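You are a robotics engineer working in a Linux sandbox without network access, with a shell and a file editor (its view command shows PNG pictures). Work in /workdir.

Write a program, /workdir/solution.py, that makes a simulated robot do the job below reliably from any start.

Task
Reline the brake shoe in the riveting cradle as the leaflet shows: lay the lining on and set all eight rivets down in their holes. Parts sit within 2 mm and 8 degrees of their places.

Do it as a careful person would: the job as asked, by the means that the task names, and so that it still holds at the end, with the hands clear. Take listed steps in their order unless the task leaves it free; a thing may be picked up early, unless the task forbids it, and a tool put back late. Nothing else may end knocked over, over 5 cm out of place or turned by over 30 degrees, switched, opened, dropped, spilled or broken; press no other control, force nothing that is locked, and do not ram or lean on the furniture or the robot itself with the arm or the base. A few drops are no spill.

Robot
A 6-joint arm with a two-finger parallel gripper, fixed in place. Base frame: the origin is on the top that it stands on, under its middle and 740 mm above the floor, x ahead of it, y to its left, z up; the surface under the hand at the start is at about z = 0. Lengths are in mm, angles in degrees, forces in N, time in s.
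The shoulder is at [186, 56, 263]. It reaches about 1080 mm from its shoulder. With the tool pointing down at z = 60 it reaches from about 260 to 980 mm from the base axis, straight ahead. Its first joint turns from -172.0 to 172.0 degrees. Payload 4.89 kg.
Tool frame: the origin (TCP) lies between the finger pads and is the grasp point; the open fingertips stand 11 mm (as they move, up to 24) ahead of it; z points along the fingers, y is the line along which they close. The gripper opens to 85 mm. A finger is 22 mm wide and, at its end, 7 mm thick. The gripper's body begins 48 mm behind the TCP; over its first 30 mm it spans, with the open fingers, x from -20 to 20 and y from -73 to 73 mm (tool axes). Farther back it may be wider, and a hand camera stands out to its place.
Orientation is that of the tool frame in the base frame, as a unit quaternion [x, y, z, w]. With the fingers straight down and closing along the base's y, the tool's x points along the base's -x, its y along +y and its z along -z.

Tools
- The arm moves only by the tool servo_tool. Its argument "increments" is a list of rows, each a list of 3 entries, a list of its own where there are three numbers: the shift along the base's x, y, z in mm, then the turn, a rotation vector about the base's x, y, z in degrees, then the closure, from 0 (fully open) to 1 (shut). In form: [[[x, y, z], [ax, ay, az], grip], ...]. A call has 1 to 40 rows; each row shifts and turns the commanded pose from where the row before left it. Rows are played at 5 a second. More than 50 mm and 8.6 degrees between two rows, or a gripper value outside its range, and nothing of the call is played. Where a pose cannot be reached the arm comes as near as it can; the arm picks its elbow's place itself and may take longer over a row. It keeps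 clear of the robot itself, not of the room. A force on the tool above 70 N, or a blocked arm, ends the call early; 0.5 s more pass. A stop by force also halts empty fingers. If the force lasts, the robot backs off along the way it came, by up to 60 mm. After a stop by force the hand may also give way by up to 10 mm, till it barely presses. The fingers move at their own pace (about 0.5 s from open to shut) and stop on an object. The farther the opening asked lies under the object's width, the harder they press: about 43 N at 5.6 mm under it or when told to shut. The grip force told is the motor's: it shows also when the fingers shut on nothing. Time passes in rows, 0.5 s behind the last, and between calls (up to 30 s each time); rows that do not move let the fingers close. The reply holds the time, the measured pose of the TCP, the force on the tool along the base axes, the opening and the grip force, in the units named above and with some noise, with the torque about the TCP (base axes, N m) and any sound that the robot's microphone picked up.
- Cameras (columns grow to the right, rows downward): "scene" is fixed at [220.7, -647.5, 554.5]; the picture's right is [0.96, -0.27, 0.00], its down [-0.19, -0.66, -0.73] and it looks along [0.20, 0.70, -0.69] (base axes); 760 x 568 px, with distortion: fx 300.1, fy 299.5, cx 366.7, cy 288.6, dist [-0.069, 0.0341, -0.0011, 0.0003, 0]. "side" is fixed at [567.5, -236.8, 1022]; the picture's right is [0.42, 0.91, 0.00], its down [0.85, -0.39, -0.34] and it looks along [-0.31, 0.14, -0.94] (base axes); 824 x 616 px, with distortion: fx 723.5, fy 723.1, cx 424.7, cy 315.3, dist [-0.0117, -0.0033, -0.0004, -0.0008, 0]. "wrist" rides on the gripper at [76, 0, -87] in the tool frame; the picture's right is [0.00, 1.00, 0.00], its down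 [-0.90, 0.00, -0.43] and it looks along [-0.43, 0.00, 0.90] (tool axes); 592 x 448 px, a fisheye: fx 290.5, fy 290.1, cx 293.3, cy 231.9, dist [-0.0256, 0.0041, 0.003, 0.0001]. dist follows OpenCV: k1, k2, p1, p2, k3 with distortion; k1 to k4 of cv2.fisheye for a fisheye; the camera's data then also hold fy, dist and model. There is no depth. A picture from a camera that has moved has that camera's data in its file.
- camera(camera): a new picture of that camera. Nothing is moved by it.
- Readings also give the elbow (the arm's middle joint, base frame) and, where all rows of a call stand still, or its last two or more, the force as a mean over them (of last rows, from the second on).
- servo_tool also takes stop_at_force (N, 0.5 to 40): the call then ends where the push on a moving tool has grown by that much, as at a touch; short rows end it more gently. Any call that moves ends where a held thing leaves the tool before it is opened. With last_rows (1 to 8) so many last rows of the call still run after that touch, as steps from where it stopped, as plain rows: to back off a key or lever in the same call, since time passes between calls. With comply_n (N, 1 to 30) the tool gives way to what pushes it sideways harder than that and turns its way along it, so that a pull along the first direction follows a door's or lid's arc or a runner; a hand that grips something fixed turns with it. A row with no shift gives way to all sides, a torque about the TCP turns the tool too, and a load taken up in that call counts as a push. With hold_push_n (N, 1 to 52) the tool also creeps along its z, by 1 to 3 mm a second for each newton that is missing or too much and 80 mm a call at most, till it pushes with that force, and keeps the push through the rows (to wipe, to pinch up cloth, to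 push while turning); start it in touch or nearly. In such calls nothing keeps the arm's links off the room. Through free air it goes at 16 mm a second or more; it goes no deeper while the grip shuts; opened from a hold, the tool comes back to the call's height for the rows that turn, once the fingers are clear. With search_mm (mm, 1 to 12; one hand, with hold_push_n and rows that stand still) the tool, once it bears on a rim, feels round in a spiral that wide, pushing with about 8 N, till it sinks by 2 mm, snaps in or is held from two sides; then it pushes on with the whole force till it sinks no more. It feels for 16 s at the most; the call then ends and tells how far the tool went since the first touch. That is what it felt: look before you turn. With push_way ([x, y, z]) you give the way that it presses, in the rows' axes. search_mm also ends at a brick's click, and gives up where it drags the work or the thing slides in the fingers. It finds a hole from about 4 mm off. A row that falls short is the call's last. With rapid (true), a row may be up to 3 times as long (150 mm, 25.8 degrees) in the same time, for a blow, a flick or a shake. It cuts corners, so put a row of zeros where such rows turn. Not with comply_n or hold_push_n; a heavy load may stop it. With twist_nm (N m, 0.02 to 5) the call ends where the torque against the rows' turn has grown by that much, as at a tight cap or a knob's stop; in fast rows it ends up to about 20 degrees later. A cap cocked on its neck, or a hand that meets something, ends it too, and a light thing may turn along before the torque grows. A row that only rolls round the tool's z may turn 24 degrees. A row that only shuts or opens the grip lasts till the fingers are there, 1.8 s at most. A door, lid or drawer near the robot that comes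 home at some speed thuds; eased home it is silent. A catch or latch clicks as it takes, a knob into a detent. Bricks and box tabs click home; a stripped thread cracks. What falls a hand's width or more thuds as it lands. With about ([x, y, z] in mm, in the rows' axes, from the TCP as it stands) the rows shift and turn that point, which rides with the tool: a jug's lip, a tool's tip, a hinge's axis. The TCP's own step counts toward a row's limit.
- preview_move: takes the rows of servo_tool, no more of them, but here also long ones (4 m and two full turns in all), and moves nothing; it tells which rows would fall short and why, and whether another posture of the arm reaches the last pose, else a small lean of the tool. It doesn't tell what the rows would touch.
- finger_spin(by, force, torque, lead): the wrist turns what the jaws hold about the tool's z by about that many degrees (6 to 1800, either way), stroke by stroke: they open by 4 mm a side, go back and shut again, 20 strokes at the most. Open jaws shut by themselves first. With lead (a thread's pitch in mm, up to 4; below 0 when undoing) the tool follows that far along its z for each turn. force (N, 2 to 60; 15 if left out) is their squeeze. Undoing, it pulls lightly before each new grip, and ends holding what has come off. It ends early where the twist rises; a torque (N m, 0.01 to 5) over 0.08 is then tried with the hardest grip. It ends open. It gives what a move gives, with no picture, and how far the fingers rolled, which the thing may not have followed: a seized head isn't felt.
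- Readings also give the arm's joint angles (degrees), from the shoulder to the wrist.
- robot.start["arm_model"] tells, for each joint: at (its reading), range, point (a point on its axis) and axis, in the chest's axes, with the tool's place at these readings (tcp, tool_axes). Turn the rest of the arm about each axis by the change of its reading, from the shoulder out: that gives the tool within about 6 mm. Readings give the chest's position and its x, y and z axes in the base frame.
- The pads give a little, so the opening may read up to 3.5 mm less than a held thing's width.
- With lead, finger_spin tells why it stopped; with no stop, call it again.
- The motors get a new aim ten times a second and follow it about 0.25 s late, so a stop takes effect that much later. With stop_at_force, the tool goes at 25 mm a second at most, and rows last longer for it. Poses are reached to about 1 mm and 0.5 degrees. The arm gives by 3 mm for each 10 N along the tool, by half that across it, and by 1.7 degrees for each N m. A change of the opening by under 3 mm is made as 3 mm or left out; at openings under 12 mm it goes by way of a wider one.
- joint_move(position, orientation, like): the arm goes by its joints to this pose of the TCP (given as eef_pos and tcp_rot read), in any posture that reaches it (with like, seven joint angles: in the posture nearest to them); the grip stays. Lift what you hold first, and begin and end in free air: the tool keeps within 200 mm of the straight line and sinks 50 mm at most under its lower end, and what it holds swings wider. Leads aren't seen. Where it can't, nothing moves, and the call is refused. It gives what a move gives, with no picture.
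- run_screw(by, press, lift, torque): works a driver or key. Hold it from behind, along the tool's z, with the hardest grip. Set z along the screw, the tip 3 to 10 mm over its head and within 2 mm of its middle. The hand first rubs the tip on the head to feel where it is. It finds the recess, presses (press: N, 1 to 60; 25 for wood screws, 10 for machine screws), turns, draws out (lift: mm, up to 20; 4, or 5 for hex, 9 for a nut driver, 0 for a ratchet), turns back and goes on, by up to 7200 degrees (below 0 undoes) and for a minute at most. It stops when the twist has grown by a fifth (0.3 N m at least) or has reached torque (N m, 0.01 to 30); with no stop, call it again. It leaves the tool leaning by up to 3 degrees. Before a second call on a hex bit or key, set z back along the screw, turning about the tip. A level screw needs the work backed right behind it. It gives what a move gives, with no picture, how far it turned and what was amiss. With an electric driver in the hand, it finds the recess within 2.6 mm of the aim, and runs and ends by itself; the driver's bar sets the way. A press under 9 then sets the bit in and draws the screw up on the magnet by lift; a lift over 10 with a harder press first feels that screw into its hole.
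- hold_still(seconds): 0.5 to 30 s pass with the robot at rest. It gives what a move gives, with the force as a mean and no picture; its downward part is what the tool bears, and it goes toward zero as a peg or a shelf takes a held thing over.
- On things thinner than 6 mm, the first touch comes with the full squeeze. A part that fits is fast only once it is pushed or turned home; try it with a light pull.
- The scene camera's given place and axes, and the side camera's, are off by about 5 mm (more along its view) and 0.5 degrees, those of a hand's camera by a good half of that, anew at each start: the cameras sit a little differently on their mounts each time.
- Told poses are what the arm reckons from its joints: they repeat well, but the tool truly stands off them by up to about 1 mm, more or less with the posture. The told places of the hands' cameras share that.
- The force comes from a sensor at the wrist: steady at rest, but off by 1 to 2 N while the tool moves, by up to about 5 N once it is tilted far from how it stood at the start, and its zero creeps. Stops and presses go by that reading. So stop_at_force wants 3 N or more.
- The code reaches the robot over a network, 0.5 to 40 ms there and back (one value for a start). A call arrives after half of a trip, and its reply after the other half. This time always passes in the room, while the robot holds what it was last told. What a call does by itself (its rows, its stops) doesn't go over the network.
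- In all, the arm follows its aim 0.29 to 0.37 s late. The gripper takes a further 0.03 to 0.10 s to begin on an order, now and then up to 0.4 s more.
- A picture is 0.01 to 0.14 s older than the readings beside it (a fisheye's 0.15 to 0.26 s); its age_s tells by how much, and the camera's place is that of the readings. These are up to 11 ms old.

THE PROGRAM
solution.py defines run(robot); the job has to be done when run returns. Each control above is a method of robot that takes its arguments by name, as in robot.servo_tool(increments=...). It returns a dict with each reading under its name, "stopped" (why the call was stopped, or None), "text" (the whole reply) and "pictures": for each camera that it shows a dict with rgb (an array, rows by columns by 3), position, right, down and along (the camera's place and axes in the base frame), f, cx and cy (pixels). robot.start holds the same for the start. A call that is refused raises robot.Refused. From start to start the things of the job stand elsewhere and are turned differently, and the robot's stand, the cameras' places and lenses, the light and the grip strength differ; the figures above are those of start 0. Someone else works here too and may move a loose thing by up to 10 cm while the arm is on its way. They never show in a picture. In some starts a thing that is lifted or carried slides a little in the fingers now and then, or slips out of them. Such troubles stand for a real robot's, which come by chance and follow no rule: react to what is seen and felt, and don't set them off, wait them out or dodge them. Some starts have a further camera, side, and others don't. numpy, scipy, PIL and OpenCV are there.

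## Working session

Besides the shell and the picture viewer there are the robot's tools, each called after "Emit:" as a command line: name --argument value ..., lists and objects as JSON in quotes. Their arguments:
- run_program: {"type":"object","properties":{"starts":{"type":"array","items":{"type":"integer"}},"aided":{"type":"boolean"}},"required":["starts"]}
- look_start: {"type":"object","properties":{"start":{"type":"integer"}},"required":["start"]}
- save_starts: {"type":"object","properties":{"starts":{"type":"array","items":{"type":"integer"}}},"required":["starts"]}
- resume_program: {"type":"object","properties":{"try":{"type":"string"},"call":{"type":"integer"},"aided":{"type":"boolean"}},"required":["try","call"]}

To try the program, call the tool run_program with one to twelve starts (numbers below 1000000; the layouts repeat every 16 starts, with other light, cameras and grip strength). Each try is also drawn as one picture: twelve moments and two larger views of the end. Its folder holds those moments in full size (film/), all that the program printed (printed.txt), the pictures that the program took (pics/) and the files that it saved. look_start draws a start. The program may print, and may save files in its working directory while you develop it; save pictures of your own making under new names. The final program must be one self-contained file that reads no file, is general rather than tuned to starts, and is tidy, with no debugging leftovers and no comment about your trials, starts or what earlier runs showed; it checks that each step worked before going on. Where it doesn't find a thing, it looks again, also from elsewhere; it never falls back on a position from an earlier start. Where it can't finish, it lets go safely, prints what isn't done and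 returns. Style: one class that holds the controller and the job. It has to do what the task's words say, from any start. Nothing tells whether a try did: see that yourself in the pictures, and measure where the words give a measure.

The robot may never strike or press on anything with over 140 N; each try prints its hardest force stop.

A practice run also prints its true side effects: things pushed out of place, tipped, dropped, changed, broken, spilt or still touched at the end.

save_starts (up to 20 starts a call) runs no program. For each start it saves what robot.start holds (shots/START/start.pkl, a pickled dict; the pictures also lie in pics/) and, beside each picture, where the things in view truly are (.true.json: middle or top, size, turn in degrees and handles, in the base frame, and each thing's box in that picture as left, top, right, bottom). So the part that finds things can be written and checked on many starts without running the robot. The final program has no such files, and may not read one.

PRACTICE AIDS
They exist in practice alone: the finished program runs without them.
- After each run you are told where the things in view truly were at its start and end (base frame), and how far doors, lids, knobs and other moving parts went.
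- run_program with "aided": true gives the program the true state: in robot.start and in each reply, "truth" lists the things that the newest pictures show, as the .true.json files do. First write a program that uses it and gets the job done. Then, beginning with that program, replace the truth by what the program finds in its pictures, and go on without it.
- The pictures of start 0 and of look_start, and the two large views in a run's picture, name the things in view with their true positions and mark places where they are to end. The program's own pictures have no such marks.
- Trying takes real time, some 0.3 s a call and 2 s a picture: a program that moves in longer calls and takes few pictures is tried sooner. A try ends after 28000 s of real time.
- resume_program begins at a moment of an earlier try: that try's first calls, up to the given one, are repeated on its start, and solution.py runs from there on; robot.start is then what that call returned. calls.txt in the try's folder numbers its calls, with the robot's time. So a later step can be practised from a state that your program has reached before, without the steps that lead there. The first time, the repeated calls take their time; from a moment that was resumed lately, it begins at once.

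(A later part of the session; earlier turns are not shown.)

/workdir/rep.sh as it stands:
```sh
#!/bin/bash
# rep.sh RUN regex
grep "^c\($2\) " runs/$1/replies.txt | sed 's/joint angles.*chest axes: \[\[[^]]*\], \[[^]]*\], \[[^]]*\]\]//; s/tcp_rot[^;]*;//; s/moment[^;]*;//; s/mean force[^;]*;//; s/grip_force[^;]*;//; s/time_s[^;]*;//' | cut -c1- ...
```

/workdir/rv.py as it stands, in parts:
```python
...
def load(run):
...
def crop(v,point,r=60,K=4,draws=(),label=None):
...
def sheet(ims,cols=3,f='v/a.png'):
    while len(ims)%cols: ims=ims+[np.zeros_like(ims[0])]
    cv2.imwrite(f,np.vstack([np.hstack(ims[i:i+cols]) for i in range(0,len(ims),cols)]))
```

```bash
cd /workdir; cat parts/d_models.py; sed -n 1,250p parts/a_head.py | sed -n '1,75p;150,250p'
```

```text
# ---------------------------------------------------------------- what the things look like

def arch_curves(radius, bore, half_width, half_arc):
    """The rims of the eight holes and the two long edges of an arch."""
    curves = []
    for angle, side in HOLES:
        rim, place = ring(bore), on_arch(radius, angle, side)
        rim[:, 2] = -rim[:, 0] ** 2 / (2 * radius)
        curves.append(curve(carry(place, rim), place[:3, 2]))
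    for side in (-half_width, half_width):
        places = np.array([on_arch(radius, angle, side)
                           for angle in np.linspace(-half_arc, half_arc, 33)])
        curves.append(curve(places[:, :3, 3], places[1:, :3, 2]))
    return curves


def lining_outline():
    curves = arch_curves(LINING_RADIUS, COUNTERBORE, LINING_HALF_WIDTH, LINING_HALF_ARC)
    for angle in (-LINING_HALF_ARC, LINING_HALF_ARC):
        ends = [on_arch(LINING_RADIUS, angle, side * LINING_HALF_WIDTH) for side in (-1, 1)]
        curves.append(segment(ends[0][:3, 3], ends[1][:3, 3], ends[0][:3, 2]))
    return rigid_outline(curves, 0.45)


def cradle_outline():
    """The tops of the cradle's guides, and the bare shoe."""
    (start, end), (inner, outer), top = CHEEK
    cheek, stop = top - SHOE_CROWN, END_STOP[1] - SHOE_CROWN
    curves = mirrored([segment((start, outer, cheek), (end, outer, cheek), step=2),
                       segment((end, 0, stop), (end, inner, stop), step=2)])
    return rigid_outline(curves + arch_curves(SHOE_RADIUS, SHOE_BORE, SHOE_HALF_WIDTH, 24), 0.45)


def pad_outline(opening):
    """The finger pads in the tool frame: their grey flanks and the far edges of their faces."""
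    flank = [(11, 1.6, -2.7), (11, 6.9, -2.7), (11, 6.9, -37), (11, 1.6, -37), (11, 1.6, -2.7)]
    edges = [*zip(flank, flank[1:]), ((-10.3, 0, -5), (-10.3, 0, -33)), ((-7, 0, 0), (7, 0, 0))]
    tip = np.array([0, opening / 2, fingertip(opening)])
    curves = [segment(tip + start, tip + end, step=1.5) for start, end in edges]
    return rigid_outline(curves + [elements * (1, -1, 1) for elements in curves], -2)


def rivet_outline(eye):
    """A rivet's silhouette; its rounded edges make it look a little slimmer than it is."""
    pieces = []
    for radius, height, outward in ((7.7, -0.5, 1), (7.6, -2.2, -1), (3.7, -20.2, -1)):
        elements = curve(ring(radius, height, int(4 * radius)), UP)
        wall_seen = elements[:, 0, :2] @ eye[:2] > radius ** 2
        pieces.append(elements[wall_seen != (outward * (eye[2] - height) > 0)])
    across = 3.7 * unit(np.cross(UP, eye))
    pieces += [segment(way - 3 * UP, way - 20 * UP, step=1.5) for way in (across, -across)]
    head, shank = np.concatenate(pieces[:2]), np.concatenate(pieces[2:])
    sight = unit(eye - shank[:, 0])
    for height in (0, -HEAD_THICK):
        passing = shank[:, 0] + sight * ((height - shank[:, 0, 2]) / (sight[:, 2] + 1e-9))[:, None]
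        clear = np.hypot(passing[:, 0], passing[:, 1]) > HEAD_RADIUS
        shank, sight = shank[clear], sight[clear]
    return tuple(np.concatenate([head, shank]).swapaxes(0, 1)[:2])


def cradle_pattern():
    """A grey shoe between green guides, on a green base that stands on wood."""
    guides = [[(x * 75, y), (x * 102, y)] for x in (-1, 1) for y in (-20, -7, 7, 20)]
    guides += [[(x * along, y * 15), (x * along, y * 34)]
               for x in (-1, 1) for y in (-1, 1) for along in (78, 88)]
    base = border(rectangle(*CRADLE_BASE[:2], step=25), 7)[:, ::-1]
    return [("red", 84, np.array(guides, float), 0.15), ("red", CRADLE_BASE[2], base, 0.25)]


def lining_pattern():
    """A grey strip on wood."""
    return [("wood", 42, border(rectangle(92, LINING_HALF_WIDTH, step=16), 10)[:, ::-1], 0.2)]


def board_pattern(half, bushes=()):
    """A pale board on the darker bench, with its brown bushes."""
    pattern = [("blue", BOARD_TOP, border(rectangle(*half, step=20), 6), 0.25)]
    if bushes:
        pairs = [[(x + 19 * a, y + 19 * b), (x + 6 * a, y + 6 * b)]
                 for x, y in bushes for a, b in ((1, 1), (-1, -1))]
        pattern.append(("blue", BUSH_TOP, np.array(pairs, float), 0.15))
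    return pattern


def leaflet_pattern():
    """The white sheet's foot on the bench; the leaflet leans back towards +y."""
    half = LEAFLET_HALF[0]
    foot = [segment(start, end, step=step) for start, end, step in (
        ((-half, 24, 0), (-half, 4, 0), 4), ((-half, 0, 0), (half, 0, 0), 20),
        ((half, 4, 0), (half, 24, 0), 4))]
    return [("paper", 8, border(foot, 7), 0.8)]


def lining_guesses(views, cradle, cell=5.0, margin=18):
    """The poses, level or leaning, at which the lining's holes fall best on dark spots."""
    frame = cradle @ shift(z=-SHOE_CROWN)
    steps = [np.arange(low - margin * cell, high + margin * cell, cell)
             for low, high in ((-430, 430), (-200, 160), (30, 135))]
    grid = carry(frame, np.stack(np.meshgrid(*steps, indexing="ij"), -1))
    dark = sum(view.sample(view.dark_spots(), view.project(grid)) for view in views)
    places = grid[margin:-margin, margin:-margin, margin:-margin]
    holes = [carry(on_arch(LINING_RADIUS, *hole), (0, 0, -3)) for hole in HOLES]
    (x, y, z), found = places.shape[:3], []
    for yaw, pitch, roll in product(range(-90, 90, 5), range(-54, 55, 6), (0, -20, 20)):
        pose = turn(z=yaw) @ turn(y=pitch) @ turn(x=roll)
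        cells = (carry(pose, holes) / cell).round().astype(int) + margin
        total = sum(dark[a:a + x, b:b + y, c:c + z] for a, b, c in cells)
        pose = frame @ pose
        pose[:3, 3] = places[np.unravel_index(total.argmax(), total.shape)]
        found.append((total.max(), pose))
    return [pose for _, pose in sorted(found, key=lambda result: -result[0])[:30]]


def loose_lining(views, cradle):
    """The pose of the lining, wherever it rests face up, and the support for it."""
    sights = [(view, lining_outline()) for view in views]

    def best_of(guesses):
        fits = [fit(sights, guess, (4, 4, 4, 8, 4, 4), (7, 6, 5, 4, 3, 2, 1.5))
                for guess in guesses]
        return max(fits, key=lambda result: result[1] * evidence(sights, result[0][None])[0])

    level = locate(views, lining_pattern(), cradle[:3, 3], 480)[0]
    level = level @ shift(z=LINING_RISE + BOARD_TOP / 2)
    near = [(view, lining_outline()) for view in best_views(views, level[:3, 3], 2) or views]
    level = best_nudge(near, level, (10, 8, 12, 0, 0, 2), 2.0)
    lining, support = fit(near, level, (3, 3, 3, 2, 3, 3))
    if support > 0.6:
        return lining, support
    lining = best_of(lining_guesses(views, cradle))[0]
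    return best_of([lining @ on_arch(LINING_RADIUS, rows * 2 * HOLES[2][0]) for rows in (0, 1, -1)])


def arch_solids(crown, radius):
    """An arch as a row of boxes, one of them flat on each pair of holes."""
    return [solid(crown @ on_arch(radius, angle) @ shift(z=-20), (15, SHOE_HALF_WIDTH, 20))
            for angle in np.linspace(HOLES[4][0], HOLES[6][0], 7)]


def upright_solid(pose, x_range, y_range, top, rounding=0.0):
    """A box that stands on the bench, placed in the level frame of a pose."""
    low, high = np.array([x_range, y_range, (0, top)], float).T
    floor = shift(*pose[:2, 3]) @ turn(z=heading(pose[:3, 0]))
    return solid(floor @ shift(*(low + high) / 2), np.abs(high - low) / 2, rounding)


def cradle_solids(cradle):
    length, width, top = CRADLE_BASE
    solids = [upright_solid(cradle, (-length, length), (-width, width), top),
              upright_solid(cradle, (-95, 95), (-SHOE_HALF_WIDTH, SHOE_HALF_WIDTH), 65)]
    for end in (-1, 1):
        solids.append(upright_solid(cradle, np.multiply(end, END_STOP[0]), (-30, 30), END_STOP[1]))
        solids += [upright_solid(cradle, np.multiply(end, CHEEK[0]), np.multiply(side, CHEEK[1]),
                                 CHEEK[2]) for side in (-1, 1)]
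    return solids + arch_solids(cradle, SHOE_RADIUS)


def board_solids(board, half, bushes=()):
    return ([upright_solid(board, (-half[0], half[0]), (-half[1], half[1]), BOARD_TOP)]
            + [upright_solid(board, (x, x), (y, y), BUSH_TOP, BUSH_RADIUS) for x, y in bushes])


def leaflet_solids(leaflet):
    """The leaning sheet with a margin that grows upward, and the unseen room behind it."""
    width, length = LEAFLET_HALF
    sheet = leaflet @ turn(x=2.5 - LEAFLET_LEAN) @ shift(y=60, z=length)
    return [solid(sheet, (width, 60, length), 3),
            upright_solid(leaflet, (-900, 900), (220, 600), 1500)]


def rivet_solids(pose):
    return [solid(pose @ shift(z=-HEAD_THICK / 2), (0, 0, HEAD_THICK / 2), HEAD_RADIUS),
            solid(pose @ shift(z=-RIVET_LENGTH / 2), (0, 0, RIVET_LENGTH / 2), SHANK_RADIUS)]
"""Reline a brake shoe: lay the lining on the shoe, then set the four inner and four outer rivets.

Lengths are in mm, angles in degrees, forces in N. A pose is a 4 x 4 matrix in the base frame.
The frames of the cradle and the lining have x along the arch and their origin at its crown;
a rivet's frame has its origin on top of the head and z pointing away from the shank.
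"""
from contextlib import suppress
from copy import copy
from dataclasses import dataclass
from functools import cache, partial
from itertools import cycle, pairwise, product

import cv2
import numpy as np
from scipy import ndimage
from scipy.spatial.transform import Rotation

# The parts.
SHOE_RADIUS, SHOE_CROWN, SHOE_HALF_WIDTH, SHOE_BORE = 165.0, 98.0, 29.0, 4.3
LINING_RADIUS, LINING_THICK, LINING_HALF_WIDTH, LINING_HALF_ARC = 176.0, 11.0, 28.0, 32.3
LINING_RISE, COUNTERBORE = 40.0, 8.4
HOLES = [(angle, side) for angle in (-9.0, 9.0, -27.1, 27.1) for side in (-15.8, 15.8)]
HEAD_RADIUS, HEAD_THICK, SHANK_RADIUS, RIVET_LENGTH = 8.0, 3.0, 4.0, 21.0
LYING_TILT, LYING_HEIGHT, SEAT_DEPTH = 77.5, 8.4, 4.4
BOARD_TOP, RIVET_BOARD_HALF, LINING_BOARD_HALF = 12.0, (100.0, 100.0), (110.0, 100.0)
BUSH_RADIUS, BUSH_TOP = 13.0, 20.0
BUSHES = [(x, y) for x in (-69, -23, 23, 69) for y in (-50, 5)]
CRADLE_BASE = (125.0, 55.0, 15.0)
CHEEK, END_STOP = ((72.0, 108.0), (29.0, 39.0), 85.5), ((94.5, 108.0), 81.0)
LEAFLET_HALF, LEAFLET_LEAN = (210.0, 153.0), 30.0

# The robot.
FULL_OPENING, PAD_HALF_WIDTH = 85.0, 11.0
SHOULDER = np.array([60.0, 0.0, 263.0])
UPPER_ARM, FOREARM, ARM_OFFSET, WRIST_LINK, HAND_LENGTH = 425.0, 392.0, 134.0, 100.0, 242.0
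JOINT_LOW = np.array([-165.0, -90.0, 10.0, -60.0, -157.0, -170.0])
JOINT_HIGH = np.array([165.0, 105.0, 157.5, 225.0, 157.0, 170.0])
WRIST_FLIP = np.array([[-8.0, 128.0, 120.0, 90.0], [8.0, 120.0, -52.0, -90.0]])
POST = np.array([-88.0, -170.0])
WRIST_RADIUS, UNKNOWN_HEIGHT = 72.0, 280.0
UP = np.array([0.0, 0.0, 1.0])

# The pictures.
LENS_RADIUS, EDGE_SLOPE = 305.0, 6.0
CLEAR_RIVET, FAIR_RIVET, DUBIOUS_RIVET, LEAST_RIVET = 0.75, 0.6, 0.45, 0.33
SEARCH_PLACES = [(60, 0), (-60, 0), *product((240, 400, 80, -80, -240, -400), (-105, 75))]
BEST_SIGHT = np.array([-0.2, 0.0, 0.98])

# The handling.
LINING_OPENING, PICK_OPENING, RELEASE_OPENING, SET_DEPTH = 74.0, 25.0, 22.0, 16.0
CARRY_HEIGHT, GRAZE = 36.0, 5.0
LINING_WIDTHS, RIVET_WIDTHS = (52.0, 59.0), (2.0, 24.0)
LINING_PLAY = (4.0, 4.0, 3.0, 2.5, 2.0, 2.0)
PECKS = 1.3 * np.array([(0, 0), (-1, 0), (-0.5, -0.87), (0.5, -0.87),
                        (1, 0), (0.5, 0.87), (-0.5, 0.87)])


class Trouble(Exception):
    """A step could not be done."""


# ---------------------------------------------------------------- geometry

def shift(x=0.0, y=0.0, z=0.0):
    pose = np.eye(4)
    pose[:3, 3] = x, y, z
    return pose


def turn(x=0.0, y=0.0, z=0.0):
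    """The pose that turns by this rotation vector."""
    pose = np.eye(4)
    pose[:3, :3] = cv2.Rodrigues(np.radians([x, y, z]))[0]
    return pose

    """How far the fingertips stand ahead of the TCP."""
    return float(np.sqrt(57.5 ** 2 - (opening / 2 - 5.6) ** 2) - 33.0)


def hand_spheres(opening):
    """Fingers, links, body and camera as spheres (x, y, z, radius) in the tool frame."""
    gap, tip = opening / 2, fingertip(opening)
    half = [(x, y, z, 0) for x in (-11, 0, 11) for y in (gap, gap + 7.5) for z in (tip, tip - 10)]
    half += [(x, gap + 13, tip - back, 1) for x in (-9, 9) for back in (13, 25, 37)]
    links = ((gap + 8, tip - 45), (gap + 26, tip - 51), (gap / 2 + 42, tip / 2 - 60),
             (58, -68), (50, -85))
    half += [(x, y, z, 10) for x in (-10, 10) for y, z in links]
    half += [(-46, 12, z, 11) for z in (-89, -112)]
    middle = [(0, 0, -70, 24), (52, 0, -105, 14), (83, 0, -100, 32), (0, 0, -242, 55)]
    middle += [(0, 0, z, 43) for z in (-95, -125, -160, -200)]
    return np.array(half + [(x, -y, z, r) for x, y, z, r in half] + middle, float)


def arm_axes(first_joint):
    """The direction in which the arm reaches out, and its shoulder's axis."""
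    cos, sin = np.cos(first_joint), np.sin(first_joint)
    return np.stack([cos, sin, 0 * cos], -1), np.stack([-sin, cos, 0 * cos], -1)


def joints_of(poses, flipped):
    """Joint angles for these tool poses; a flipped wrist lets the hand come nearer the robot."""
    side = -1 if flipped else 1
    along = poses[:, :3, 2]
    wrist = poses[:, :3, 3] - HAND_LENGTH * along - SHOULDER
    reach = np.maximum(np.hypot(wrist[:, 0], wrist[:, 1]), ARM_OFFSET)
    first = np.arctan2(wrist[:, 1], wrist[:, 0]) - np.arcsin(ARM_OFFSET / reach)
    outward, axis = arm_axes(first)
    link = side * unit(np.cross(along, axis))
    end = wrist - WRIST_LINK * link
    out, height = (end * outward).sum(1), end[:, 2]
    elbow = np.arccos(np.clip((out ** 2 + height ** 2 - UPPER_ARM ** 2 - FOREARM ** 2)
                              / (2 * UPPER_ARM * FOREARM), -1, 1))
    second = np.arctan2(out, height) - np.arctan2(FOREARM * np.sin(elbow),
                                                  UPPER_ARM + FOREARM * np.cos(elbow))
    fourth = second + elbow + np.arctan2(link[:, 2], (link * outward).sum(1))
    fourth = (fourth + np.pi / 2) % (2 * np.pi) - np.pi / 2
    fifth = side * np.arccos(np.clip((along * axis).sum(1), -1, 1))
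    sixth = np.arctan2((poses[:, :3, 1] * link).sum(1), -(poses[:, :3, 0] * link).sum(1))
    return np.degrees(np.stack([first, second, elbow, fourth, fifth, sixth], 1))


def arm_of(joints):
    """Tool poses, and the places of the elbow and wrist housings, for these joint angles."""
    first, second, elbow, fourth, fifth, sixth = np.radians(joints).T[..., None]
    outward, axis = arm_axes(first[:, 0])
    knee = SHOULDER + UPPER_ARM * (np.sin(second) * outward + np.cos(second) * UP)
    end = knee + FOREARM * (np.sin(second + elbow) * outward + np.cos(second + elbow) * UP)
    pitch = fourth - second - elbow
    link = np.cos(pitch) * outward + np.sin(pitch) * UP
    along = np.cos(fifth) * axis + np.sin(fifth) * np.cross(axis, link)
    across = np.cross(link, along)
    poses = np.tile(np.eye(4), (len(joints), 1, 1))
    poses[:, :3, 0] = np.sin(sixth) * across - np.cos(sixth) * link
    poses[:, :3, 1] = np.cos(sixth) * across + np.sin(sixth) * link
    poses[:, :3, 2] = along
    poses[:, :3, 3] = end + ARM_OFFSET * axis + WRIST_LINK * link + HAND_LENGTH * along
    elbows = np.stack([knee + offset * axis for offset in (0, 70, 140)], 1)
    wrists = np.stack([end + offset * axis for offset in (0, 67, 134)], 1)
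    return poses, elbows, wrists, axis


def body_room(joints, spheres):
    """For each posture, the room (in mm, roughly) left to the joints' ends and the robot's body."""
    poses, elbows, _, axis = arm_of(joints)
    points = carry(poses, spheres[:, :3])
    offset = points - SHOULDER
    along = (offset * axis[:, None]).sum(-1)
    radial = np.linalg.norm(offset - along[..., None] * axis[:, None], axis=-1)
    housing = np.hypot(np.maximum(along - 205, 0), np.maximum(radial - 62, 0)) - 27
    column = np.hypot(offset[..., 0], offset[..., 1]) - 88
    plate = solid_distance(points, solid(shift(10, -40, 85), (140, 170, 15))) - 5
    bulk = np.where(spheres[:, 3] > 20, spheres[:, 3] - 12, spheres[:, 3])
    hand = np.minimum(np.minimum(housing, column) - bulk, plate - spheres[:, 3]).min(1)
    post = np.linalg.norm(elbows[..., :2] - POST, axis=-1).min(1) - 110
    ends = 5 * np.minimum(joints - JOINT_LOW, JOINT_HIGH - joints).min(1)
    return np.minimum(np.minimum(hand, post), ends)


def sweep(start, end, fineness=1):
    """Postures on the joints' straight way from start to end, none too far for a row."""
    steps = [difference(*pair) for pair in pairwise(arm_of(np.linspace(start, end, 11))[0])]
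    need = max(max(np.linalg.norm(move) / 38, np.linalg.norm(spin) / 7.2) for move, spin in steps)
    return np.linspace(start, end, int(10 * need * fineness) + 2)[1:]


def perches(joints):
    """A posture itself, and postures above it through which the arm can leave or approach it."""
    pose, flipped = arm_of(joints[None])[0][0], joints[4] < 0
    way = unit(pose[:2, 3] - SHOULDER[:2])
    raised = [shift(*out * way, up) @ pose for up, out in ((45, 0), (90, 0), (90, 30))]
    upright = [hand_pose((*(SHOULDER[:2] + reach * way), height), 0.0) for height, reach in (
        (110, 330), (170, 300), (210, 330), (260, 330), (200, 380), (330, 350), (380, 420))]
    postures = joints_of(np.array(raised + upright), flipped)
    postures[len(raised):, 5] = joints[5]
    reared = [joints - (0, angle, 0, 0, 0, 0) for angle in (10, 20)]
    return [tuple(posture) for posture in (joints, *postures, *reared)]
```

```bash
cd /workdir; cat parts/c_fit.py; cat dev.py | head -40; grep -c " set . depth" runs/0{27,28,29,30,31,32,33,34,35,38,40}_*/notes.txt 2>/dev/null | awk -F: '{s+=$2} END {print s}'; grep " set . depth" runs/0{27,28,29,30,31,32,33,34,35,38,40}_*/notes.txt 2>/dev/null | grep -E "lining \[-?0\.0 -?0\.0 -?0\.0\]" | cut -c1-120
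```

```text
# ---------------------------------------------------------------- outlines and their fitting
# An outline is a function of the eye's place that gives the visible edges' points and directions.

def curve(points, facing):
    """Edge elements (point, direction, normal of the face that they bound) along a polyline."""
    points = np.asarray(points, float)
    middles, ways = (points[1:] + points[:-1]) / 2, unit(points[1:] - points[:-1])
    return np.stack([middles, ways, np.broadcast_to(facing, middles.shape)], 1)


def segment(start, end, facing=UP, step=4.0):
    count = int(max(2, np.linalg.norm(np.subtract(end, start)) / step))
    return curve(np.linspace(start, end, count + 1), facing)


def ring(radius, height=0.0, count=24):
    angles = np.linspace(0, 2 * np.pi, count + 1)
    return np.stack([radius * np.cos(angles), radius * np.sin(angles), 0 * angles + height], 1)


def mirrored(curves):
    """The curves and their mirror images in x and in y."""
    elements = np.concatenate(curves)
    return [elements * (x, y, 1) for x in (-1, 1) for y in (-1, 1)]


def rigid_outline(curves, slant=0.3):
    points, ways, facing = np.concatenate(curves).swapaxes(0, 1)

    def outline(eye):
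        shown = (unit(eye - points) * facing).sum(1) > slant
        return points[shown], ways[shown]
    return outline


def edge_pixels(view, outline, poses):
    """For poses that lie close together: the edges' pixels and their normals there."""
    points, ways = outline(carry(inverse(poses[0]), view.camera[:3, 3]))
    pixels = view.project(carry(poses, points))
    along = unit(view.project(carry(poses, points + 0.2 * ways)) - pixels)
    return pixels, along[..., ::-1] * (1, -1)


def edge_strength(view, pixels, normals):
    """How clearly the picture has an edge of this direction there, from 0 to 1."""
    xx, xy, yy = np.moveaxis(view.sample(view.tensor, pixels), -1, 0)
    across = xx * normals[..., 0] ** 2 + yy * normals[..., 1] ** 2 + 2 * xy * normals.prod(-1)
    excess = np.sqrt(np.abs(across)) - np.sqrt(np.abs(xx + yy - across))
    return np.tanh(np.maximum(excess, 0) / EDGE_SLOPE)


def nearest_edges(view, pixels, normals, reach):
    """The way to the best edge along each normal, and that edge's slope."""
    steps = np.arange(-reach - 1, reach + 1.1, 0.5)
    profile = view.sample(view.colour, pixels[:, None] + normals[:, None] * steps[:, None])
    slope = np.linalg.norm(profile[:, 2:] - profile[:, :-2], axis=2)
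    before, here, after, steps = slope[:, :-2], slope[:, 1:-1], slope[:, 2:], steps[2:-2]
    peaks = here * ((here >= before) & (here > after))
    best = np.arange(len(pixels)), (np.sqrt(peaks) * np.exp(-(steps / reach) ** 2)).argmax(1)
    fine = (before - after)[best] / np.minimum((before - 2 * here + after)[best], -1e-6)
    return steps[best[1]] + 0.25 * np.clip(fine, -1, 1), peaks[best]


def evidence(sights, poses):
    """For poses that lie close together: how much of their outlines the views show as edges."""
    total = np.zeros(len(poses))
    for view, outline in sights:
        pixels, normals = edge_pixels(view, outline, poses)
        total += (edge_strength(view, pixels, normals) * view.sample(view.free, pixels)).sum(1)
    return total


def best_nudge(sights, pose, spans, step):
    """The pose whose outlines match best, on a grid of shifts along and turns about its axes."""
    axes = [step * np.array(sorted(range(-int(span / step), int(span / step) + 1), key=abs))
            for span in spans]
    turns = [turn(*spin) for spin in product(*axes[3:])]
    poses = np.array([pose @ shift(*move) @ spin for move in product(*axes[:3]) for spin in turns])
    return poses[evidence(sights, poses).argmax()]


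def fit(sights, pose, spread, reaches=(4, 3, 2, 1.5, 1.5)):
    """Move a model till its outlines lie on the edges of the views; sights pairs the two.

    spread tells how far the pose may be off along and about its own axes. Gives the pose and
    the share of the visible outline that lies on an edge.
    """
    spread = np.array(spread, float)
    change, support = np.zeros(6), 0.0
    for reach in reaches if sights else ():
        poses = np.array([pose @ nudge(spread * change + 0.01 * step)
                          for step in np.vstack([np.zeros(6), np.eye(6)])])
        slopes, offsets, strengths = [], [], []
        for view, outline in sights:
            pixels, normals = edge_pixels(view, outline, poses)
            shown = view.sample(view.free, pixels[0]) > 0.5
            pixels, normals = pixels[:, shown], normals[0, shown]
            slopes.append(((pixels[1:] - pixels[0]) * normals).sum(2).T * spread / 0.01)
            offset, strength = nearest_edges(view, pixels[0], normals, reach)
            offsets.append(offset)
            strengths.append(np.tanh(strength / EDGE_SLOPE))
        slopes, offsets, strengths = map(np.concatenate, (slopes, offsets, strengths))
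        if len(offsets) < 8:
            return pose, 0.0
        step = np.zeros(6)
        for _ in range(6):
            weights = strengths / (1 + ((slopes @ step - offsets) / (reach / 3)) ** 2)
            weighted = slopes.T * weights
            step = np.linalg.solve(weighted @ slopes + np.eye(6), weighted @ offsets - change)
        change += step
        support = float(np.mean(strengths * (np.abs(slopes @ step - offsets) < 0.8)))
    return pose @ nudge(spread * change), support


def top_down(views, layer, grid, height):
    """A layer of the views as seen from above on a level plane; NaN where none sees it."""
    points = np.dstack([grid, np.full(grid.shape[:2], height)])
    total, weights = np.zeros((2, *grid.shape[:2]))
    for view in views:
        pixels = view.project(points)
        steepness = unit(view.camera[:3, 3] - points)[..., 2]
        weight = (view.sample(view.free, pixels) > 0.99) * steepness ** 6
        total += weight * view.sample(view.layers[layer], pixels)
        weights += weight
    return total / np.where(weights > 0.01, weights, np.nan)


def border(curves, gap):
    """Pairs of places to the left and to the right of curves that lie flat."""
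    points, ways, _ = np.concatenate(curves).swapaxes(0, 1)
    left = gap * np.cross(UP, ways)
    return np.stack([points + left, points - left], 1)[..., :2]


def rectangle(half_length, half_width, height=0.0, step=4.0):
    corners = [(x * half_length, y * half_width, height)
               for x, y in ((1, 1), (-1, 1), (-1, -1), (1, -1), (1, 1))]
    return [segment(start, end, UP, step) for start, end in zip(corners, corners[1:])]


def locate(views, pattern, centre, reach, period=180, taken=(), cell=4.0):
    """Search the bench for a pattern; gives its level pose and how well it matches, up to 1.

    Each part of a pattern is (layer, height, pairs of places, by how much the first is higher).
    Places near the taken poses are passed over.
    """
    margin = int(max(np.linalg.norm(part[2], axis=-1).max() for part in pattern) / cell) + 2
    inner = int(reach / cell)
    steps = cell * np.arange(-inner - margin, inner + margin + 1)
    grid = np.dstack(np.meshgrid(steps, steps, indexing="ij")) + centre[:2]
    maps = [(top_down(views, layer, grid, height) / contrast).astype(np.float32)
            for layer, height, _, contrast in pattern]
    size, best = 2 * inner + 1, (np.eye(4), -1.0)
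    places = grid[margin:-margin, margin:-margin]
    vacant = np.prod([np.linalg.norm(places - pose[:2, 3], axis=2) > 150 for pose in taken], 0)
    for yaw in range(0, period, 3):
        scores = []
        for image, (_, _, pairs, _) in zip(maps, pattern):
            cells = (pairs @ turn(z=yaw)[:2, :2].T / cell).round().astype(int) + margin
            total = np.zeros((size, size), np.float32)
            for (a, b), (c, d) in cells:
                contrast = image[a:a + size, b:b + size] - image[c:c + size, d:d + size]
                total += cv2.patchNaNs(np.clip(contrast, -1, 1), 0)
            scores.append(total / len(cells))
        score = np.mean(scores, 0) * vacant
        row, column = np.unravel_index(score.argmax(), score.shape)
        if score[row, column] > best[1]:
            best = shift(*places[row, column]) @ turn(z=yaw), score[row, column]
    return best
import glob,pickle,sys
LENS_RADIUS=305
exec(compile(''.join(open(f).read() for f in sorted(glob.glob('/workdir/parts/[a-z]_*.py'))),'/workdir/solution.py','exec'))
note=lambda *a:None
from data import runs,load
from mont import mont
np.set_printoptions(precision=2,suppress=True,linewidth=170)
def rpose(r):
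    P=shift(*r['eef_pos']); P[:3,:3]=Rotation.from_quat(r['tcp_rot']).as_matrix(); return P
_c={}
def views(s,mount=None):
    log,T=load(s)
    st=pickle.load(open('/workdir/shots/0/start.pkl','rb'))
    nom=inverse(rpose(st))@camera_pose(st['pictures']['wrist'])
    out=[]
    for n,r,p,t in log:
        v=View(p,camera_pose(p)@inverse(nom),nom if mount is None else mount,r['opening']); v.tag=n; v.rgb=p['rgb']; v.reading=r; out.append(v)
    return out,T
def get(T,n): return [t for t in T if n in t['name']]
def tpose(t,z=0): return shift(*t['centre'][:2],z)@turn(z=t['yaw'])
def draw(im,px,col=(0,0,255),k=1):
    for u in np.reshape(px,(-1,2)):
        if np.isfinite(u).all() and abs(u).max()<2000: cv2.circle(im,tuple(((u+.5)*k*8-4).round().astype(int)),6,col,-1,cv2.LINE_AA,3)
def big(v,k=1): return cv2.resize(v.rgb[...,::-1],None,fx=k,fy=k,interpolation=cv2.INTER_CUBIC)
528
runs/027_start35/notes.txt:239s c152 #33 set 4 depth 14.50 lining [-0.0 -0.0 0.0]
runs/027_start37/notes.txt:290s c187 #37 set 5 depth 15.00 lining [0.0 -0.0 -0.0]
runs/027_start38/notes.txt:336s c223 #44 set 7 depth 14.00 lining [0.0 0.0 0.0]
runs/027_start38/notes.txt:452s c304 #60 set 7 depth 16.25 lining [0.0 0.0 0.0]
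runs/027_start38/notes.txt:481s c327 #61 set 7 depth 16.00 lining [0.0 0.0 0.0]
runs/027_start42/notes.txt:286s c186 #40 set 6 depth 15.25 lining [0.0 0.0 0.0]
runs/028_start47/notes.txt:244s c162 #34 set 4 depth 15.25 lining [-0.0 -0.0 0.0]
runs/028_start51/notes.txt:239s c150 #33 set 4 depth 16.00 lining [0.0 0.0 0.0]
runs/029_start11/notes.txt:578s c366 #79 set 7 depth 15.25 lining [0.0 0.0 -0.0]
runs/029_start15/notes.txt:444s c303 #68 set 5 depth 14.50 lining [-0.0 0.0 -0.0]
runs/029_start2/notes.txt:324s c200 #40 set 5 depth 15.25 lining [0.0 0.0 0.0]
runs/029_start2/notes.txt:513s c316 #64 set 6 depth 14.75 lining [0.0 0.0 0.0]
runs/029_start3/notes.txt:330s c224 #42 set 4 depth 14.00 lining [-0.0 0.0 0.0]
runs/029_start3/notes.txt:364s c246 #46 set 5 depth 14.75 lining [-0.0 0.0 0.0]
runs/029_start40/notes.txt:423s c278 #58 set 4 depth 14.75 lining [-0.0 0.0 0.0]
runs/029_start6/notes.txt:787s c509 #111 set 5 depth 13.50 lining [0.0 -0.0 -0.0]
runs/030_start0/notes.txt:400s c274 #58 set 5 depth 16.00 lining [-0.0 -0.0 -0.0]
runs/030_start40/notes.txt:576s c372 #83 set 5 depth 14.75 lining [-0.0 0.0 0.0]
runs/030_start5/notes.txt:361s c229 #47 set 4 depth 14.75 lining [-0.0 -0.0 -0.0]
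runs/030_start7/notes.txt:568s c351 #75 set 6 depth 14.75 lining [0.0 0.0 0.0]
runs/038_start85/notes.txt:341s c218 #47 set 7 depth 14.50 lining [0.0 0.0 -0.0]
runs/038_start88/notes.txt:303s c192 #41 set 7 depth 14.75 lining [0.0 -0.0 0.0]
runs/040_start13/notes.txt:468s c272 #56 set 6 depth 14.75 lining [0.0 0.0 0.0]
runs/040_start13/notes.txt:626s c348 #74 set 7 depth 15.25 lining [0.0 0.0 0.0]
runs/040_start2/notes.txt:499s c294 #64 set 4 depth 14.75 lining [0.0 0.0 -0.0]
runs/040_start2/notes.txt:781s c431 #94 set 0 depth 16.00 lining [0.0 0.0 -0.0]
runs/040_start2/notes.txt:1146s c591 #132 set 0 depth 15.25 lining [0.0 0.0 -0.0]
runs/040_start9/notes.txt:531s c304 #64 set 6 depth 14.75 lining [0.0 0.0 0.0]
runs/040_start9/notes.txt:558s c329 #67 set 6 depth 14.00 lining [0.0 0.0 0.0]
```

```bash
cd /workdir; cat > /tmp/x.py <<'E'
import sys; sys.path.insert(0,'/workdir')
from rv import *
V,m=load('040_start1')
ims=[]
P=(272,0,22)
for i in (229,230,231,232,236,243,257,258):
    v=V[i]; ims.append(crop(v,P,r=50,K=3,label=i))
sheet(ims,4)
print([t for t in V[231].truth if 'rivet' in t['name'] and abs(t['centre'][2]-22)<3], m['cradle'])
E
python3 /tmp/x.py; sed -n 1,199p parts/e_rivets.py | grep -n "def rivet_match" -A32; grep -n "pick \[27" runs/040_start1/notes.txt | cut -c1-200 | head -20
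```

```text
[{'name': 'brass rivet', 'centre': [269.0, -2.0, 22.0], 'size': [16.0, 16.0, 21.0], 'yaw': -81.0, 'tilt': 77, 'foot_top_z': [11.0, 33.0]}] [[  0.     1.     0.   309.22]
 [ -1.     0.     0.   -25.01]
 [  0.     0.     1.    98.38]
 [  0.     0.     0.     1.  ]]
22:def rivet_match(views, poses, layer="brass"):
23-    """How well the views show a rivet's silhouette with brass inside it, for each pose.
24-
25-    The layer "shine" also takes anything white for brass; it serves where a rivet is expected.
26-    """
27-    inside = np.vstack([ring(4.5, -1, 6)[1:], [(0, 0, -1), (0, 0, -8), (0, 0, -13)]])
28-    edges, brass = [], []
29-    for view in views:
30-        pixels, normals = edge_pixels(view, rivet_outline, poses)
31-        strength = edge_strength(view, pixels, normals) * view.sample(view.free, pixels)
32-        edges.append(strength.mean(1))
33-        brass.append(view.sample(view.layers[layer], view.project(carry(poses, inside))).mean(1))
34-    return np.mean(edges, 0) * np.sqrt((np.mean(brass, 0) + np.max(brass, 0)) / 2)
35-
36-
37-def best_views(views, point, count=4):
38-    """The views that see a point most steeply and closely."""
39-    def remoteness(view):
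40-        way = view.camera[:3, 3] - point
41-        return np.linalg.norm(way) / unit(way)[2] ** 2
42-    around = point + ring(10, count=4)
43-    return sorted((view for view in views if view.sees(around).all()), key=remoteness)[:count]
44-
45-
46-def rivet_near(views, point, grounds, reach=7.5):
47-    """The rivet that rests near a point at one of these heights, and how well it matches."""
48-    views = best_views(views, point)
49-    if not views:
50-        return None, 0.0
51-    standing, upside_down = shift(z=RIVET_LENGTH), turn(x=180)
52-    lying = [turn(z=yaw) @ shift(8, 0, LYING_HEIGHT) @ turn(y=LYING_TILT)
53-             for yaw in range(0, 360, 20)]
54-    results = []
91:406s c255 #55 pick [277.2 -0.6 23.4] match 0.00 [0.1 -0.6 0.0] [0.0 -0.0 -1.0] cost 55.68 lean 12.00 hold 77.78 [-24.5 7.1 143.8 -22.7 -100.2 -32.4] True 15.00
144:703s c429 #102 pick [278.7 0.8 23.4] match 0.00 [-0.2 -0.4 0.0] [0.0 0.0 1.8] cost 96.49 lean 24.00 hold 78.60 [-3.6 13.1 141.8 -18.6 -113.2 -16.2] True 15.00
150:761s c446 #106 pick [277.6 0.6 23.4] match 0.00 [-0.4 0.1 0.0] [-0.0 -0.0 -1.4] cost 92.57 lean 24.00 hold 78.60 [-4.8 11.2 143.7 -16.4 -112.4 -7.1] True 15.00
166:880s c499 #122 pick [277.5 -1.2 23.4] match 0.00 [0.2 0.5 0.0] [-0.0 0.0 0.6] cost 74.97 lean 12.00 hold 77.78 [-24.2 7.4 143.5 -23.0 -100.4 -30.8] True 15.00
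206:1156s c652 #170 pick [277.8 -0.8 23.4] match 0.00 [0.2 0.2 0.0] [-0.0 0.0 -1.7] cost 76.62 lean 12.00 hold 77.78 [-24.6 7.1 143.8 -22.7 -100.1 -32.7] True 15.00
213:1200s c665 #174 pick [278.2 0.5 23.4] match 0.00 [0.0 -0.4 0.0] [-0.0 0.0 2.1] cost 112.57 lean 24.00 hold 78.60 [-4.6 11.8 142.9 -17.3 -112.7 -19.9] True 15.00
219:1244s c678 #178 pick [277.9 -0.4 23.4] match 0.00 [-0.4 -0.2 0.0] [-0.0 -0.0 -0.1] cost 79.68 lean 12.00 hold 77.78 [-25.4 6.4 144.3 -22.2 -99.7 -36.1] True 15.00
224:1283s c691 #182 pick [278.1 -1.1 23.4] match 0.80 [0.2 0.4 0.0] [-0.0 -0.0 2.3] cost 100.93 lean 24.00 hold 78.60 [-2.9 15.0 140.2 -20.7 -113.7 170.0] True 15.00
250:1393s c724 #192 pick [277.2 -0.2 23.4] match 0.00 [0.0 0.1 0.0] [0.0 -0.0 -2.2] cost 119.00 lean 24.00 hold 78.60 [-4.3 12.4 142.5 -17.9 -113.0 -17.9] True 15.00
260:1451s c741 #196 pick [277.5 -0.0 23.4] match 0.00 [-0.1 0.7 0.0] [0.0 0.0 -1.7] cost 124.29 lean 24.00 hold 78.60 [-5.0 11.5 143.2 -17.0 -112.6 -20.6] True 15.00
271:1512s c758 #200 pick [277.6 1.4 23.4] match 0.00 [0.1 -0.4 0.0] [-0.0 0.0 -0.0] cost 127.52 lean 24.00 hold 78.60 [-3.7 12.6 142.3 -18.1 -113.0 -17.3] True 15.00
281:1570s c775 #204 pick [277.8 1.2 23.4] match 0.00 [-0.1 0.6 0.0] [-0.0 -0.0 0.5] cost 135.51 lean 24.00 hold 78.60 [-4.1 12.2 142.6 -17.7 -112.9 -18.6] True 15.00
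292:1630s c792 #208 pick [277.1 1.0 23.4] match 0.00 [-0.7 0.5 0.0] [-0.0 0.0 3.7] cost 132.61 lean 24.00 hold 78.60 [-4.4 11.5 143.4 -16.7 -112.6 -6.0] True 15.00
309:1699s c816 #215 pick [277.5 -0.5 23.4] match 0.00 [-0.1 0.0 0.0] [0.0 0.0 -0.2] cost 102.82 lean 12.00 hold 77.78 [-25.5 6.4 144.3 -22.2 -99.8 -36.0] True 15.00
323:1761s c833 #219 pick [277.6 -1.5 23.4] match 0.00 [0.9 0.3 0.0] [0.0 -0.0 1.3] cost 108.83 lean 12.00 hold 77.78 [-26.0 6.3 144.4 -22.1 -99.7 -36.8] True 15.00
346:1901s c879 #232 pick [277.2 0.1 23.4] match 0.00 [-0.0 -0.5 0.0] [-0.0 -0.0 0.5] cost 153.16 lean 24.00 hold 78.60 [-4.6 12.0 142.8 -17.5 -112.8 -19.0] True 15.00
355:1948s c893 #236 pick [277.7 1.1 23.4] match 0.00 [-0.4 0.0 0.0] [-0.0 -0.0 0.6] cost 156.74 lean 24.00 hold 78.60 [-4.1 12.3 142.6 -17.8 -112.9 -18.4] True 15.00
369:2024s c917 #243 pick [277.8 0.7 23.4] match 0.00 [-0.8 -0.3 0.0] [-0.0 0.0 2.0] cost 160.22 lean 24.00 hold 78.60 [-3.9 12.7 142.2 -18.2 -113.0 -17.2] True 15.00
377:2069s c930 #247 pick [277.9 1.4 23.4] match 0.00 [-0.1 -0.1 0.0] [0.0 0.0 0.5] cost 163.93 lean 24.00 hold 78.60 [-3.9 12.5 142.4 -18.0 -113.0 -17.9] True 15.00
385:2111s c943 #251 pick [278.1 0.9 23.4] match 0.00 [-0.0 -0.2 0.0] [-0.0 -0.0 -2.8] cost 168.50 lean 24.00 hold 78.60 [-4.6 11.8 143.0 -17.2 -112.7 -20.1] True 15.00
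```

View /workdir/v/a.png

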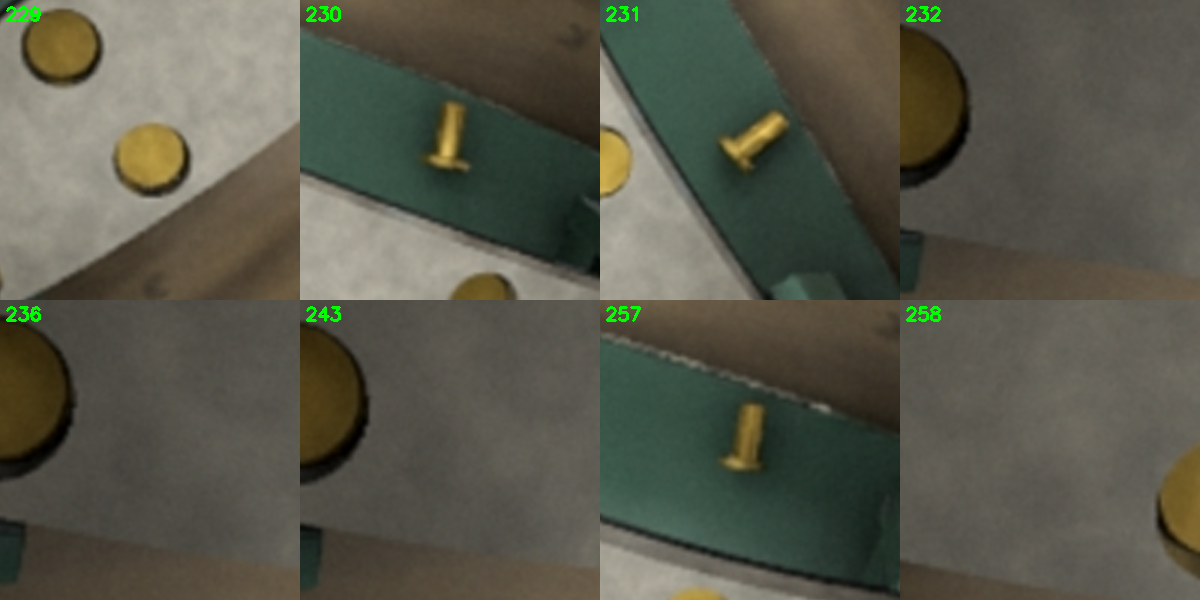

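```bash
cd /workdir; sed -n 222,232p runs/040_start1/notes.txt | cut -c1-220; ./rep.sh 040_start1 "69[0-6]" 400; sed -n 1,21p parts/e_rivets.py; sed -n 46,199p parts/e_rivets.py
```

```text
1261s c688 #181 TRUE [-23.1 -40.2 21.6] 77 found 1.38
1261s c688 #181 way refused True [-67.2 10.8 147.5 -30.0 -81.3 105.8] 90.93
1283s c691 #182 pick [278.1 -1.1 23.4] match 0.80 [0.2 0.4 0.0] [-0.0 -0.0 2.3] cost 100.93 lean 24.00 hold 78.60 [-2.9 15.0 140.2 -20.7 -113.7 170.0] True 15.00
1286s c693 #182 stopped: stopped in row 5: the force on the tool changed by as much as was aske | open 14.70 at (254.50 5.50 43.10)
1286s c693 #182 TROUBLE the fingers met something on the way to a part
1302s c703 #185 rivets ((0.34 (277 0 23) 0.20))
1302s c703 #185 TRUE [-23.1 -40.2 21.6] 77 found 2.64
1302s c703 #185 way refused True [-66.9 10.3 147.7 -30.0 -81.0 107.8] 105.48
1302s c703 #185 way refused True [-66.1 10.3 147.6 -29.9 -80.9 108.6] 116.83
1302s c703 #185 way refused True [-66.8 10.6 147.7 -29.7 -81.0 107.9] 120.16
1302s c703 #185 way refused True [-66.9 10.3 147.7 -30.0 -81.0 -72.2] 127.28
c690 servo_tool 14 [-26.3 23.2 -108.8] {} |  eef_pos: [252.2, 26.7, 88.7] ;  force: [0.4, 1.6, -0.1] ;   opening: 24.8 ;  
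c691 camera 0  {'camera': 'wrist'} | taken
c692 servo_tool 4 [1.5 -16.3 -35.6] {} |  eef_pos: [253.0, 10.8, 52.9] ;  force: [0.4, 1.6, -0.2] ;  opening: 14.7 ;  
c693 servo_tool 5 [1.7 -6.3 -13.6] {'stop_at_force': 8} |  eef_pos: [254.5, 5.5, 43.1] ;  force: [0.2, 1.4, 0.0] ;  opening: 14.7 ;   ; stopped in row 5: the force on the tool changed by as much as was asked; the commanded pose now lies on the row's line, as far along as the tool got
c694 servo_tool 5 [0.0 0.0 30.0] {} |  eef_pos: [254.3, 5.8, 73.2] ;  force: [0.0, 1.9, -0.8] ;  opening: 21.7 ;  
c695 preview_move 12 [64.2 -31.1 125.2] {} | every row is in reach
c696 servo_tool 13 [64.2 -31.1 125.2] {} |  eef_pos: [318.7, -25.0, 198.6] ;  force: [-0.2, 0.0, 0.3] ;   opening: 85.0 ;  


# ---------------------------------------------------------------- finding rivets

@dataclass(eq=False)
class Rivet:
    """A loose rivet: its pose, how clearly it was seen, and how often the hand missed it."""
    pose: np.ndarray
    score: float
    sure: bool = False
    misses: int = 0


def grid_of(pose, reach, cell):
    """The pose shifted over a level grid, the unshifted one first."""
    steps = sorted(np.arange(-reach, reach + cell / 2, cell), key=abs)
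    poses = np.tile(pose, (len(steps) ** 2, 1, 1))
    poses[:, :2, 3] += list(product(steps, steps))
    return poses


def rivet_near(views, point, grounds, reach=7.5):
    """The rivet that rests near a point at one of these heights, and how well it matches."""
    views = best_views(views, point)
    if not views:
        return None, 0.0
    standing, upside_down = shift(z=RIVET_LENGTH), turn(x=180)
    lying = [turn(z=yaw) @ shift(8, 0, LYING_HEIGHT) @ turn(y=LYING_TILT)
             for yaw in range(0, 360, 20)]
    results = []
    for rests in ([standing], [upside_down], lying):
        best, best_score = None, -1.0
        for rest, ground in product(rests, grounds):
            poses = grid_of(shift(*point[:2], ground) @ rest, reach, 1.5)
            scores = rivet_match(views, poses)
            if scores.max() > best_score:
                best, best_score = poses[scores.argmax()], scores.max()
        best = settle_rivet(views, best)
        results.append((best, rivet_match(views, best[None])[0]))
        if results[-1][1] > CLEAR_RIVET:
            break
    return max(results, key=lambda result: result[1])


def fit_rivet(views, pose, axes, spread):
    """Fit a rivet that may be off by the spread along and about the axes of another frame."""
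    frame = axes.copy()
    frame[:3, 3] = carry(pose, (0, 0, -HEAD_THICK / 2))
    rest = inverse(frame) @ pose

    def outline(eye):
        points, ways = rivet_outline(carry(inverse(rest), eye))
        return carry(rest, points), ways @ rest[:3, :3].T
    return fit([(view, outline) for view in views], frame, spread, (3, 2, 1.5))[0] @ rest


def settle_rivet(views, pose):
    """Fit a rivet that rests on something level."""
    return fit_rivet(views, pose, np.eye(4), (2, 2, 0, 0, 0, 0 if abs(pose[2, 2]) > 0.9 else 8))


def rivet_anyhow(views, point):
    """The rivet whose bulk is at a point, whichever way it leans, and how well it matches."""
    moves, found = np.array(list(product((0, -2, 2, -4, 4), repeat=3))), []
    for slant in range(0, 181, 20):
        for yaw in np.linspace(0, 360, 1 + int(17 * np.sin(np.radians(slant))), endpoint=False):
            poses = np.tile(turn(z=yaw) @ turn(y=slant) @ shift(z=5), (len(moves), 1, 1))
            poses[:, :3, 3] += point + moves
            scores = rivet_match(views, poses)
            found.append((scores.max(), poses[scores.argmax()]))
    poses = [fit_rivet(views, pose, pose, (2, 2, 2, 10, 10, 0))
             for _, pose in sorted(found, key=lambda result: -result[0])[:6]]
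    return max(((pose, rivet_match(views, pose[None])[0]) for pose in poses),
               key=lambda result: result[1])


def brass_spots(views, centre, reach, cell=2.0):
    """Places on the bench where the views show a spot of brass."""
    steps = np.arange(-reach, reach, cell)
    grid = np.dstack(np.meshgrid(steps, steps, indexing="ij")) + centre[:2]
    spots = np.zeros(grid.shape[:2])
    for height in (LYING_HEIGHT, RIVET_LENGTH, BOARD_TOP + RIVET_LENGTH):
        brass = np.nan_to_num(top_down(views, "brass", grid, height))
        spot = ndimage.gaussian_filter(brass, 3 / cell) - ndimage.gaussian_filter(brass, 10 / cell)
        np.maximum(spots, spot, out=spots)
    peaks = (spots > 0.17) & (spots == ndimage.maximum_filter(spots, int(14 / cell)))
    return [np.r_[place, BOARD_TOP] for place in grid[peaks]]


def brass_bulks(views, centre, reach, cell=2.5):
    """Points in the room at which at least two of the views show brass."""
    steps = np.arange(-reach, reach, cell)
    grid = np.stack(np.meshgrid(centre[0] + steps, centre[1] + steps, np.arange(0, 135, cell)), -1)
    brass = []
    for view in views:
        pixels = view.project(grid)
        brass.append(view.sample(view.layers["brass"], pixels) * view.sample(view.free, pixels))
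    brass = np.sort(brass, 0)
    bulk = ndimage.gaussian_filter((brass[-2] + brass[-3:].min(0)) / 2, 3 / cell)
    peaks = (bulk > 0.3) & (bulk == ndimage.maximum_filter(bulk, int(14 / cell)))
    return grid[peaks][np.argsort(-bulk[peaks])]


def without_rivet(views, pose):
    """Copies of the views in which the brass of this rivet is wiped out."""
    views = [copy(view) for view in views]
    for view in views:
        view.layers = {"brass": view.layers["brass"].copy()}
        hull = cv2.convexHull(edge_pixels(view, rivet_outline, pose[None])[0][0].astype(np.int32))
        cv2.fillConvexPoly(view.layers["brass"], hull, 0)
        cv2.polylines(view.layers["brass"], [hull], True, 0, 3)
    return views


def sift_rivets(views, found):
    """The true ones of these (pose, score), the clearest first; no brass serves two of them."""
    rivets = []
    for pose, _ in sorted(found, key=lambda result: -result[1]):
        seeing = [] if pose is None else best_views(views, pose[:3, 3])
        score = rivet_match(seeing, pose[None])[0] if seeing else 0.0
        if score > LEAST_RIVET:
            rivets.append(Rivet(pose, score))
            views = without_rivet(views, pose)
    return rivets


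def held_rivet(view, expected):
    """The pose in the tool frame of a rivet between the pads, and how well it matches.

    A view can't tell a slide along its line of sight, so only slides across that are tried.
    """
    head = carry(expected, (0, 0, -HEAD_THICK / 2))
    across = unit(np.cross((0, 1, 0), head - view.mount[:3, 3]) + (1, 0, 0))
    slides = sorted(np.arange(-10, 10.1, 0.5), key=abs)
    best, best_score = None, -1.0
    for tilt, roll in product((0, -6, 6, -12, 12, -20, 20, -30, 30), (0, -5, 5, -10, 10)):
        rest = shift(*head) @ turn(roll, tilt) @ shift(*-head) @ expected
        poses = view.hand @ np.array([shift(*slide * across) @ rest for slide in slides])
        unlikeliness = np.abs(slides) / 100 + np.hypot(tilt, roll) / 300
        scores = rivet_match([view], poses, "shine") - unlikeliness
        if scores.max() > best_score:
            best, best_score = poses[scores.argmax()], scores.max()
    axes = view.hand @ turn(y=-np.degrees(np.arcsin(across[2])))
    best = fit_rivet([view], best, axes, (1, 0.3, 0, 2, 3, 2))
    return inverse(view.hand) @ best, rivet_match([view], best[None], "shine")[0]


def hole_shows(view, hole):
    """What a slanting view shows in a hole: "seated", "empty" or "other"; None if it can't tell.

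    A seated head lies below the lining's face, so that the hole's far wall shows beyond it.
    """
    eye = carry(inverse(hole), view.camera[:3, 3])
    slant = np.hypot(*eye[:2]) / max(eye[2], 1)
    if not 0.33 < slant < 1.2 or np.linalg.norm(eye) > 280:
        return None
    sunk, far = np.array([SEAT_DEPTH * slant, 0, 0]), slice(8, 17)
    zones = (ring(3.5, 0, 8) + sunk / 2, ring(HEAD_RADIUS - 2)[far] + sunk,
             ring(HEAD_RADIUS + 0.1)[far] + sunk / 2, ring(COUNTERBORE + 2.3))
    pixels = [view.project(carry(hole @ turn(z=heading(eye)), zone)) for zone in zones]
    shown = [view.sample(view.free, zone) > 0.5 for zone in pixels]
    if np.mean(np.concatenate(shown[:3])) < 0.85 or shown[3].mean() < 0.5:
        return None
    colour = np.dstack([view.layers["yellow"], view.layers["green"]])
    middle, edge, wall, around = (view.sample(colour, zone[ok]) for zone, ok in zip(
        pixels, (shown[0], shown[1] & shown[2], shown[1] & shown[2], shown[3])))
    plain = np.median(around, 0)
    glare = np.clip(plain[1] + 0.1, 5.4, 5.52)
    head = np.mean((middle[:, 0] > plain[0] + 0.3) | (middle[:, 1] > glare))
    sunken = np.mean((wall < edge - 0.17).any(1))
    beside = np.mean((around[:, 0] > plain[0] + 0.3) | (around[:, 1] > max(plain[1] + 0.15, 5.38)))
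    hole_shows.last = slant, head, sunken, beside
    if beside > 0.1:
        return "other"
    return "seated" if head > 0.85 and sunken > 0.5 else "empty" if head < 0.6 else "other"
```

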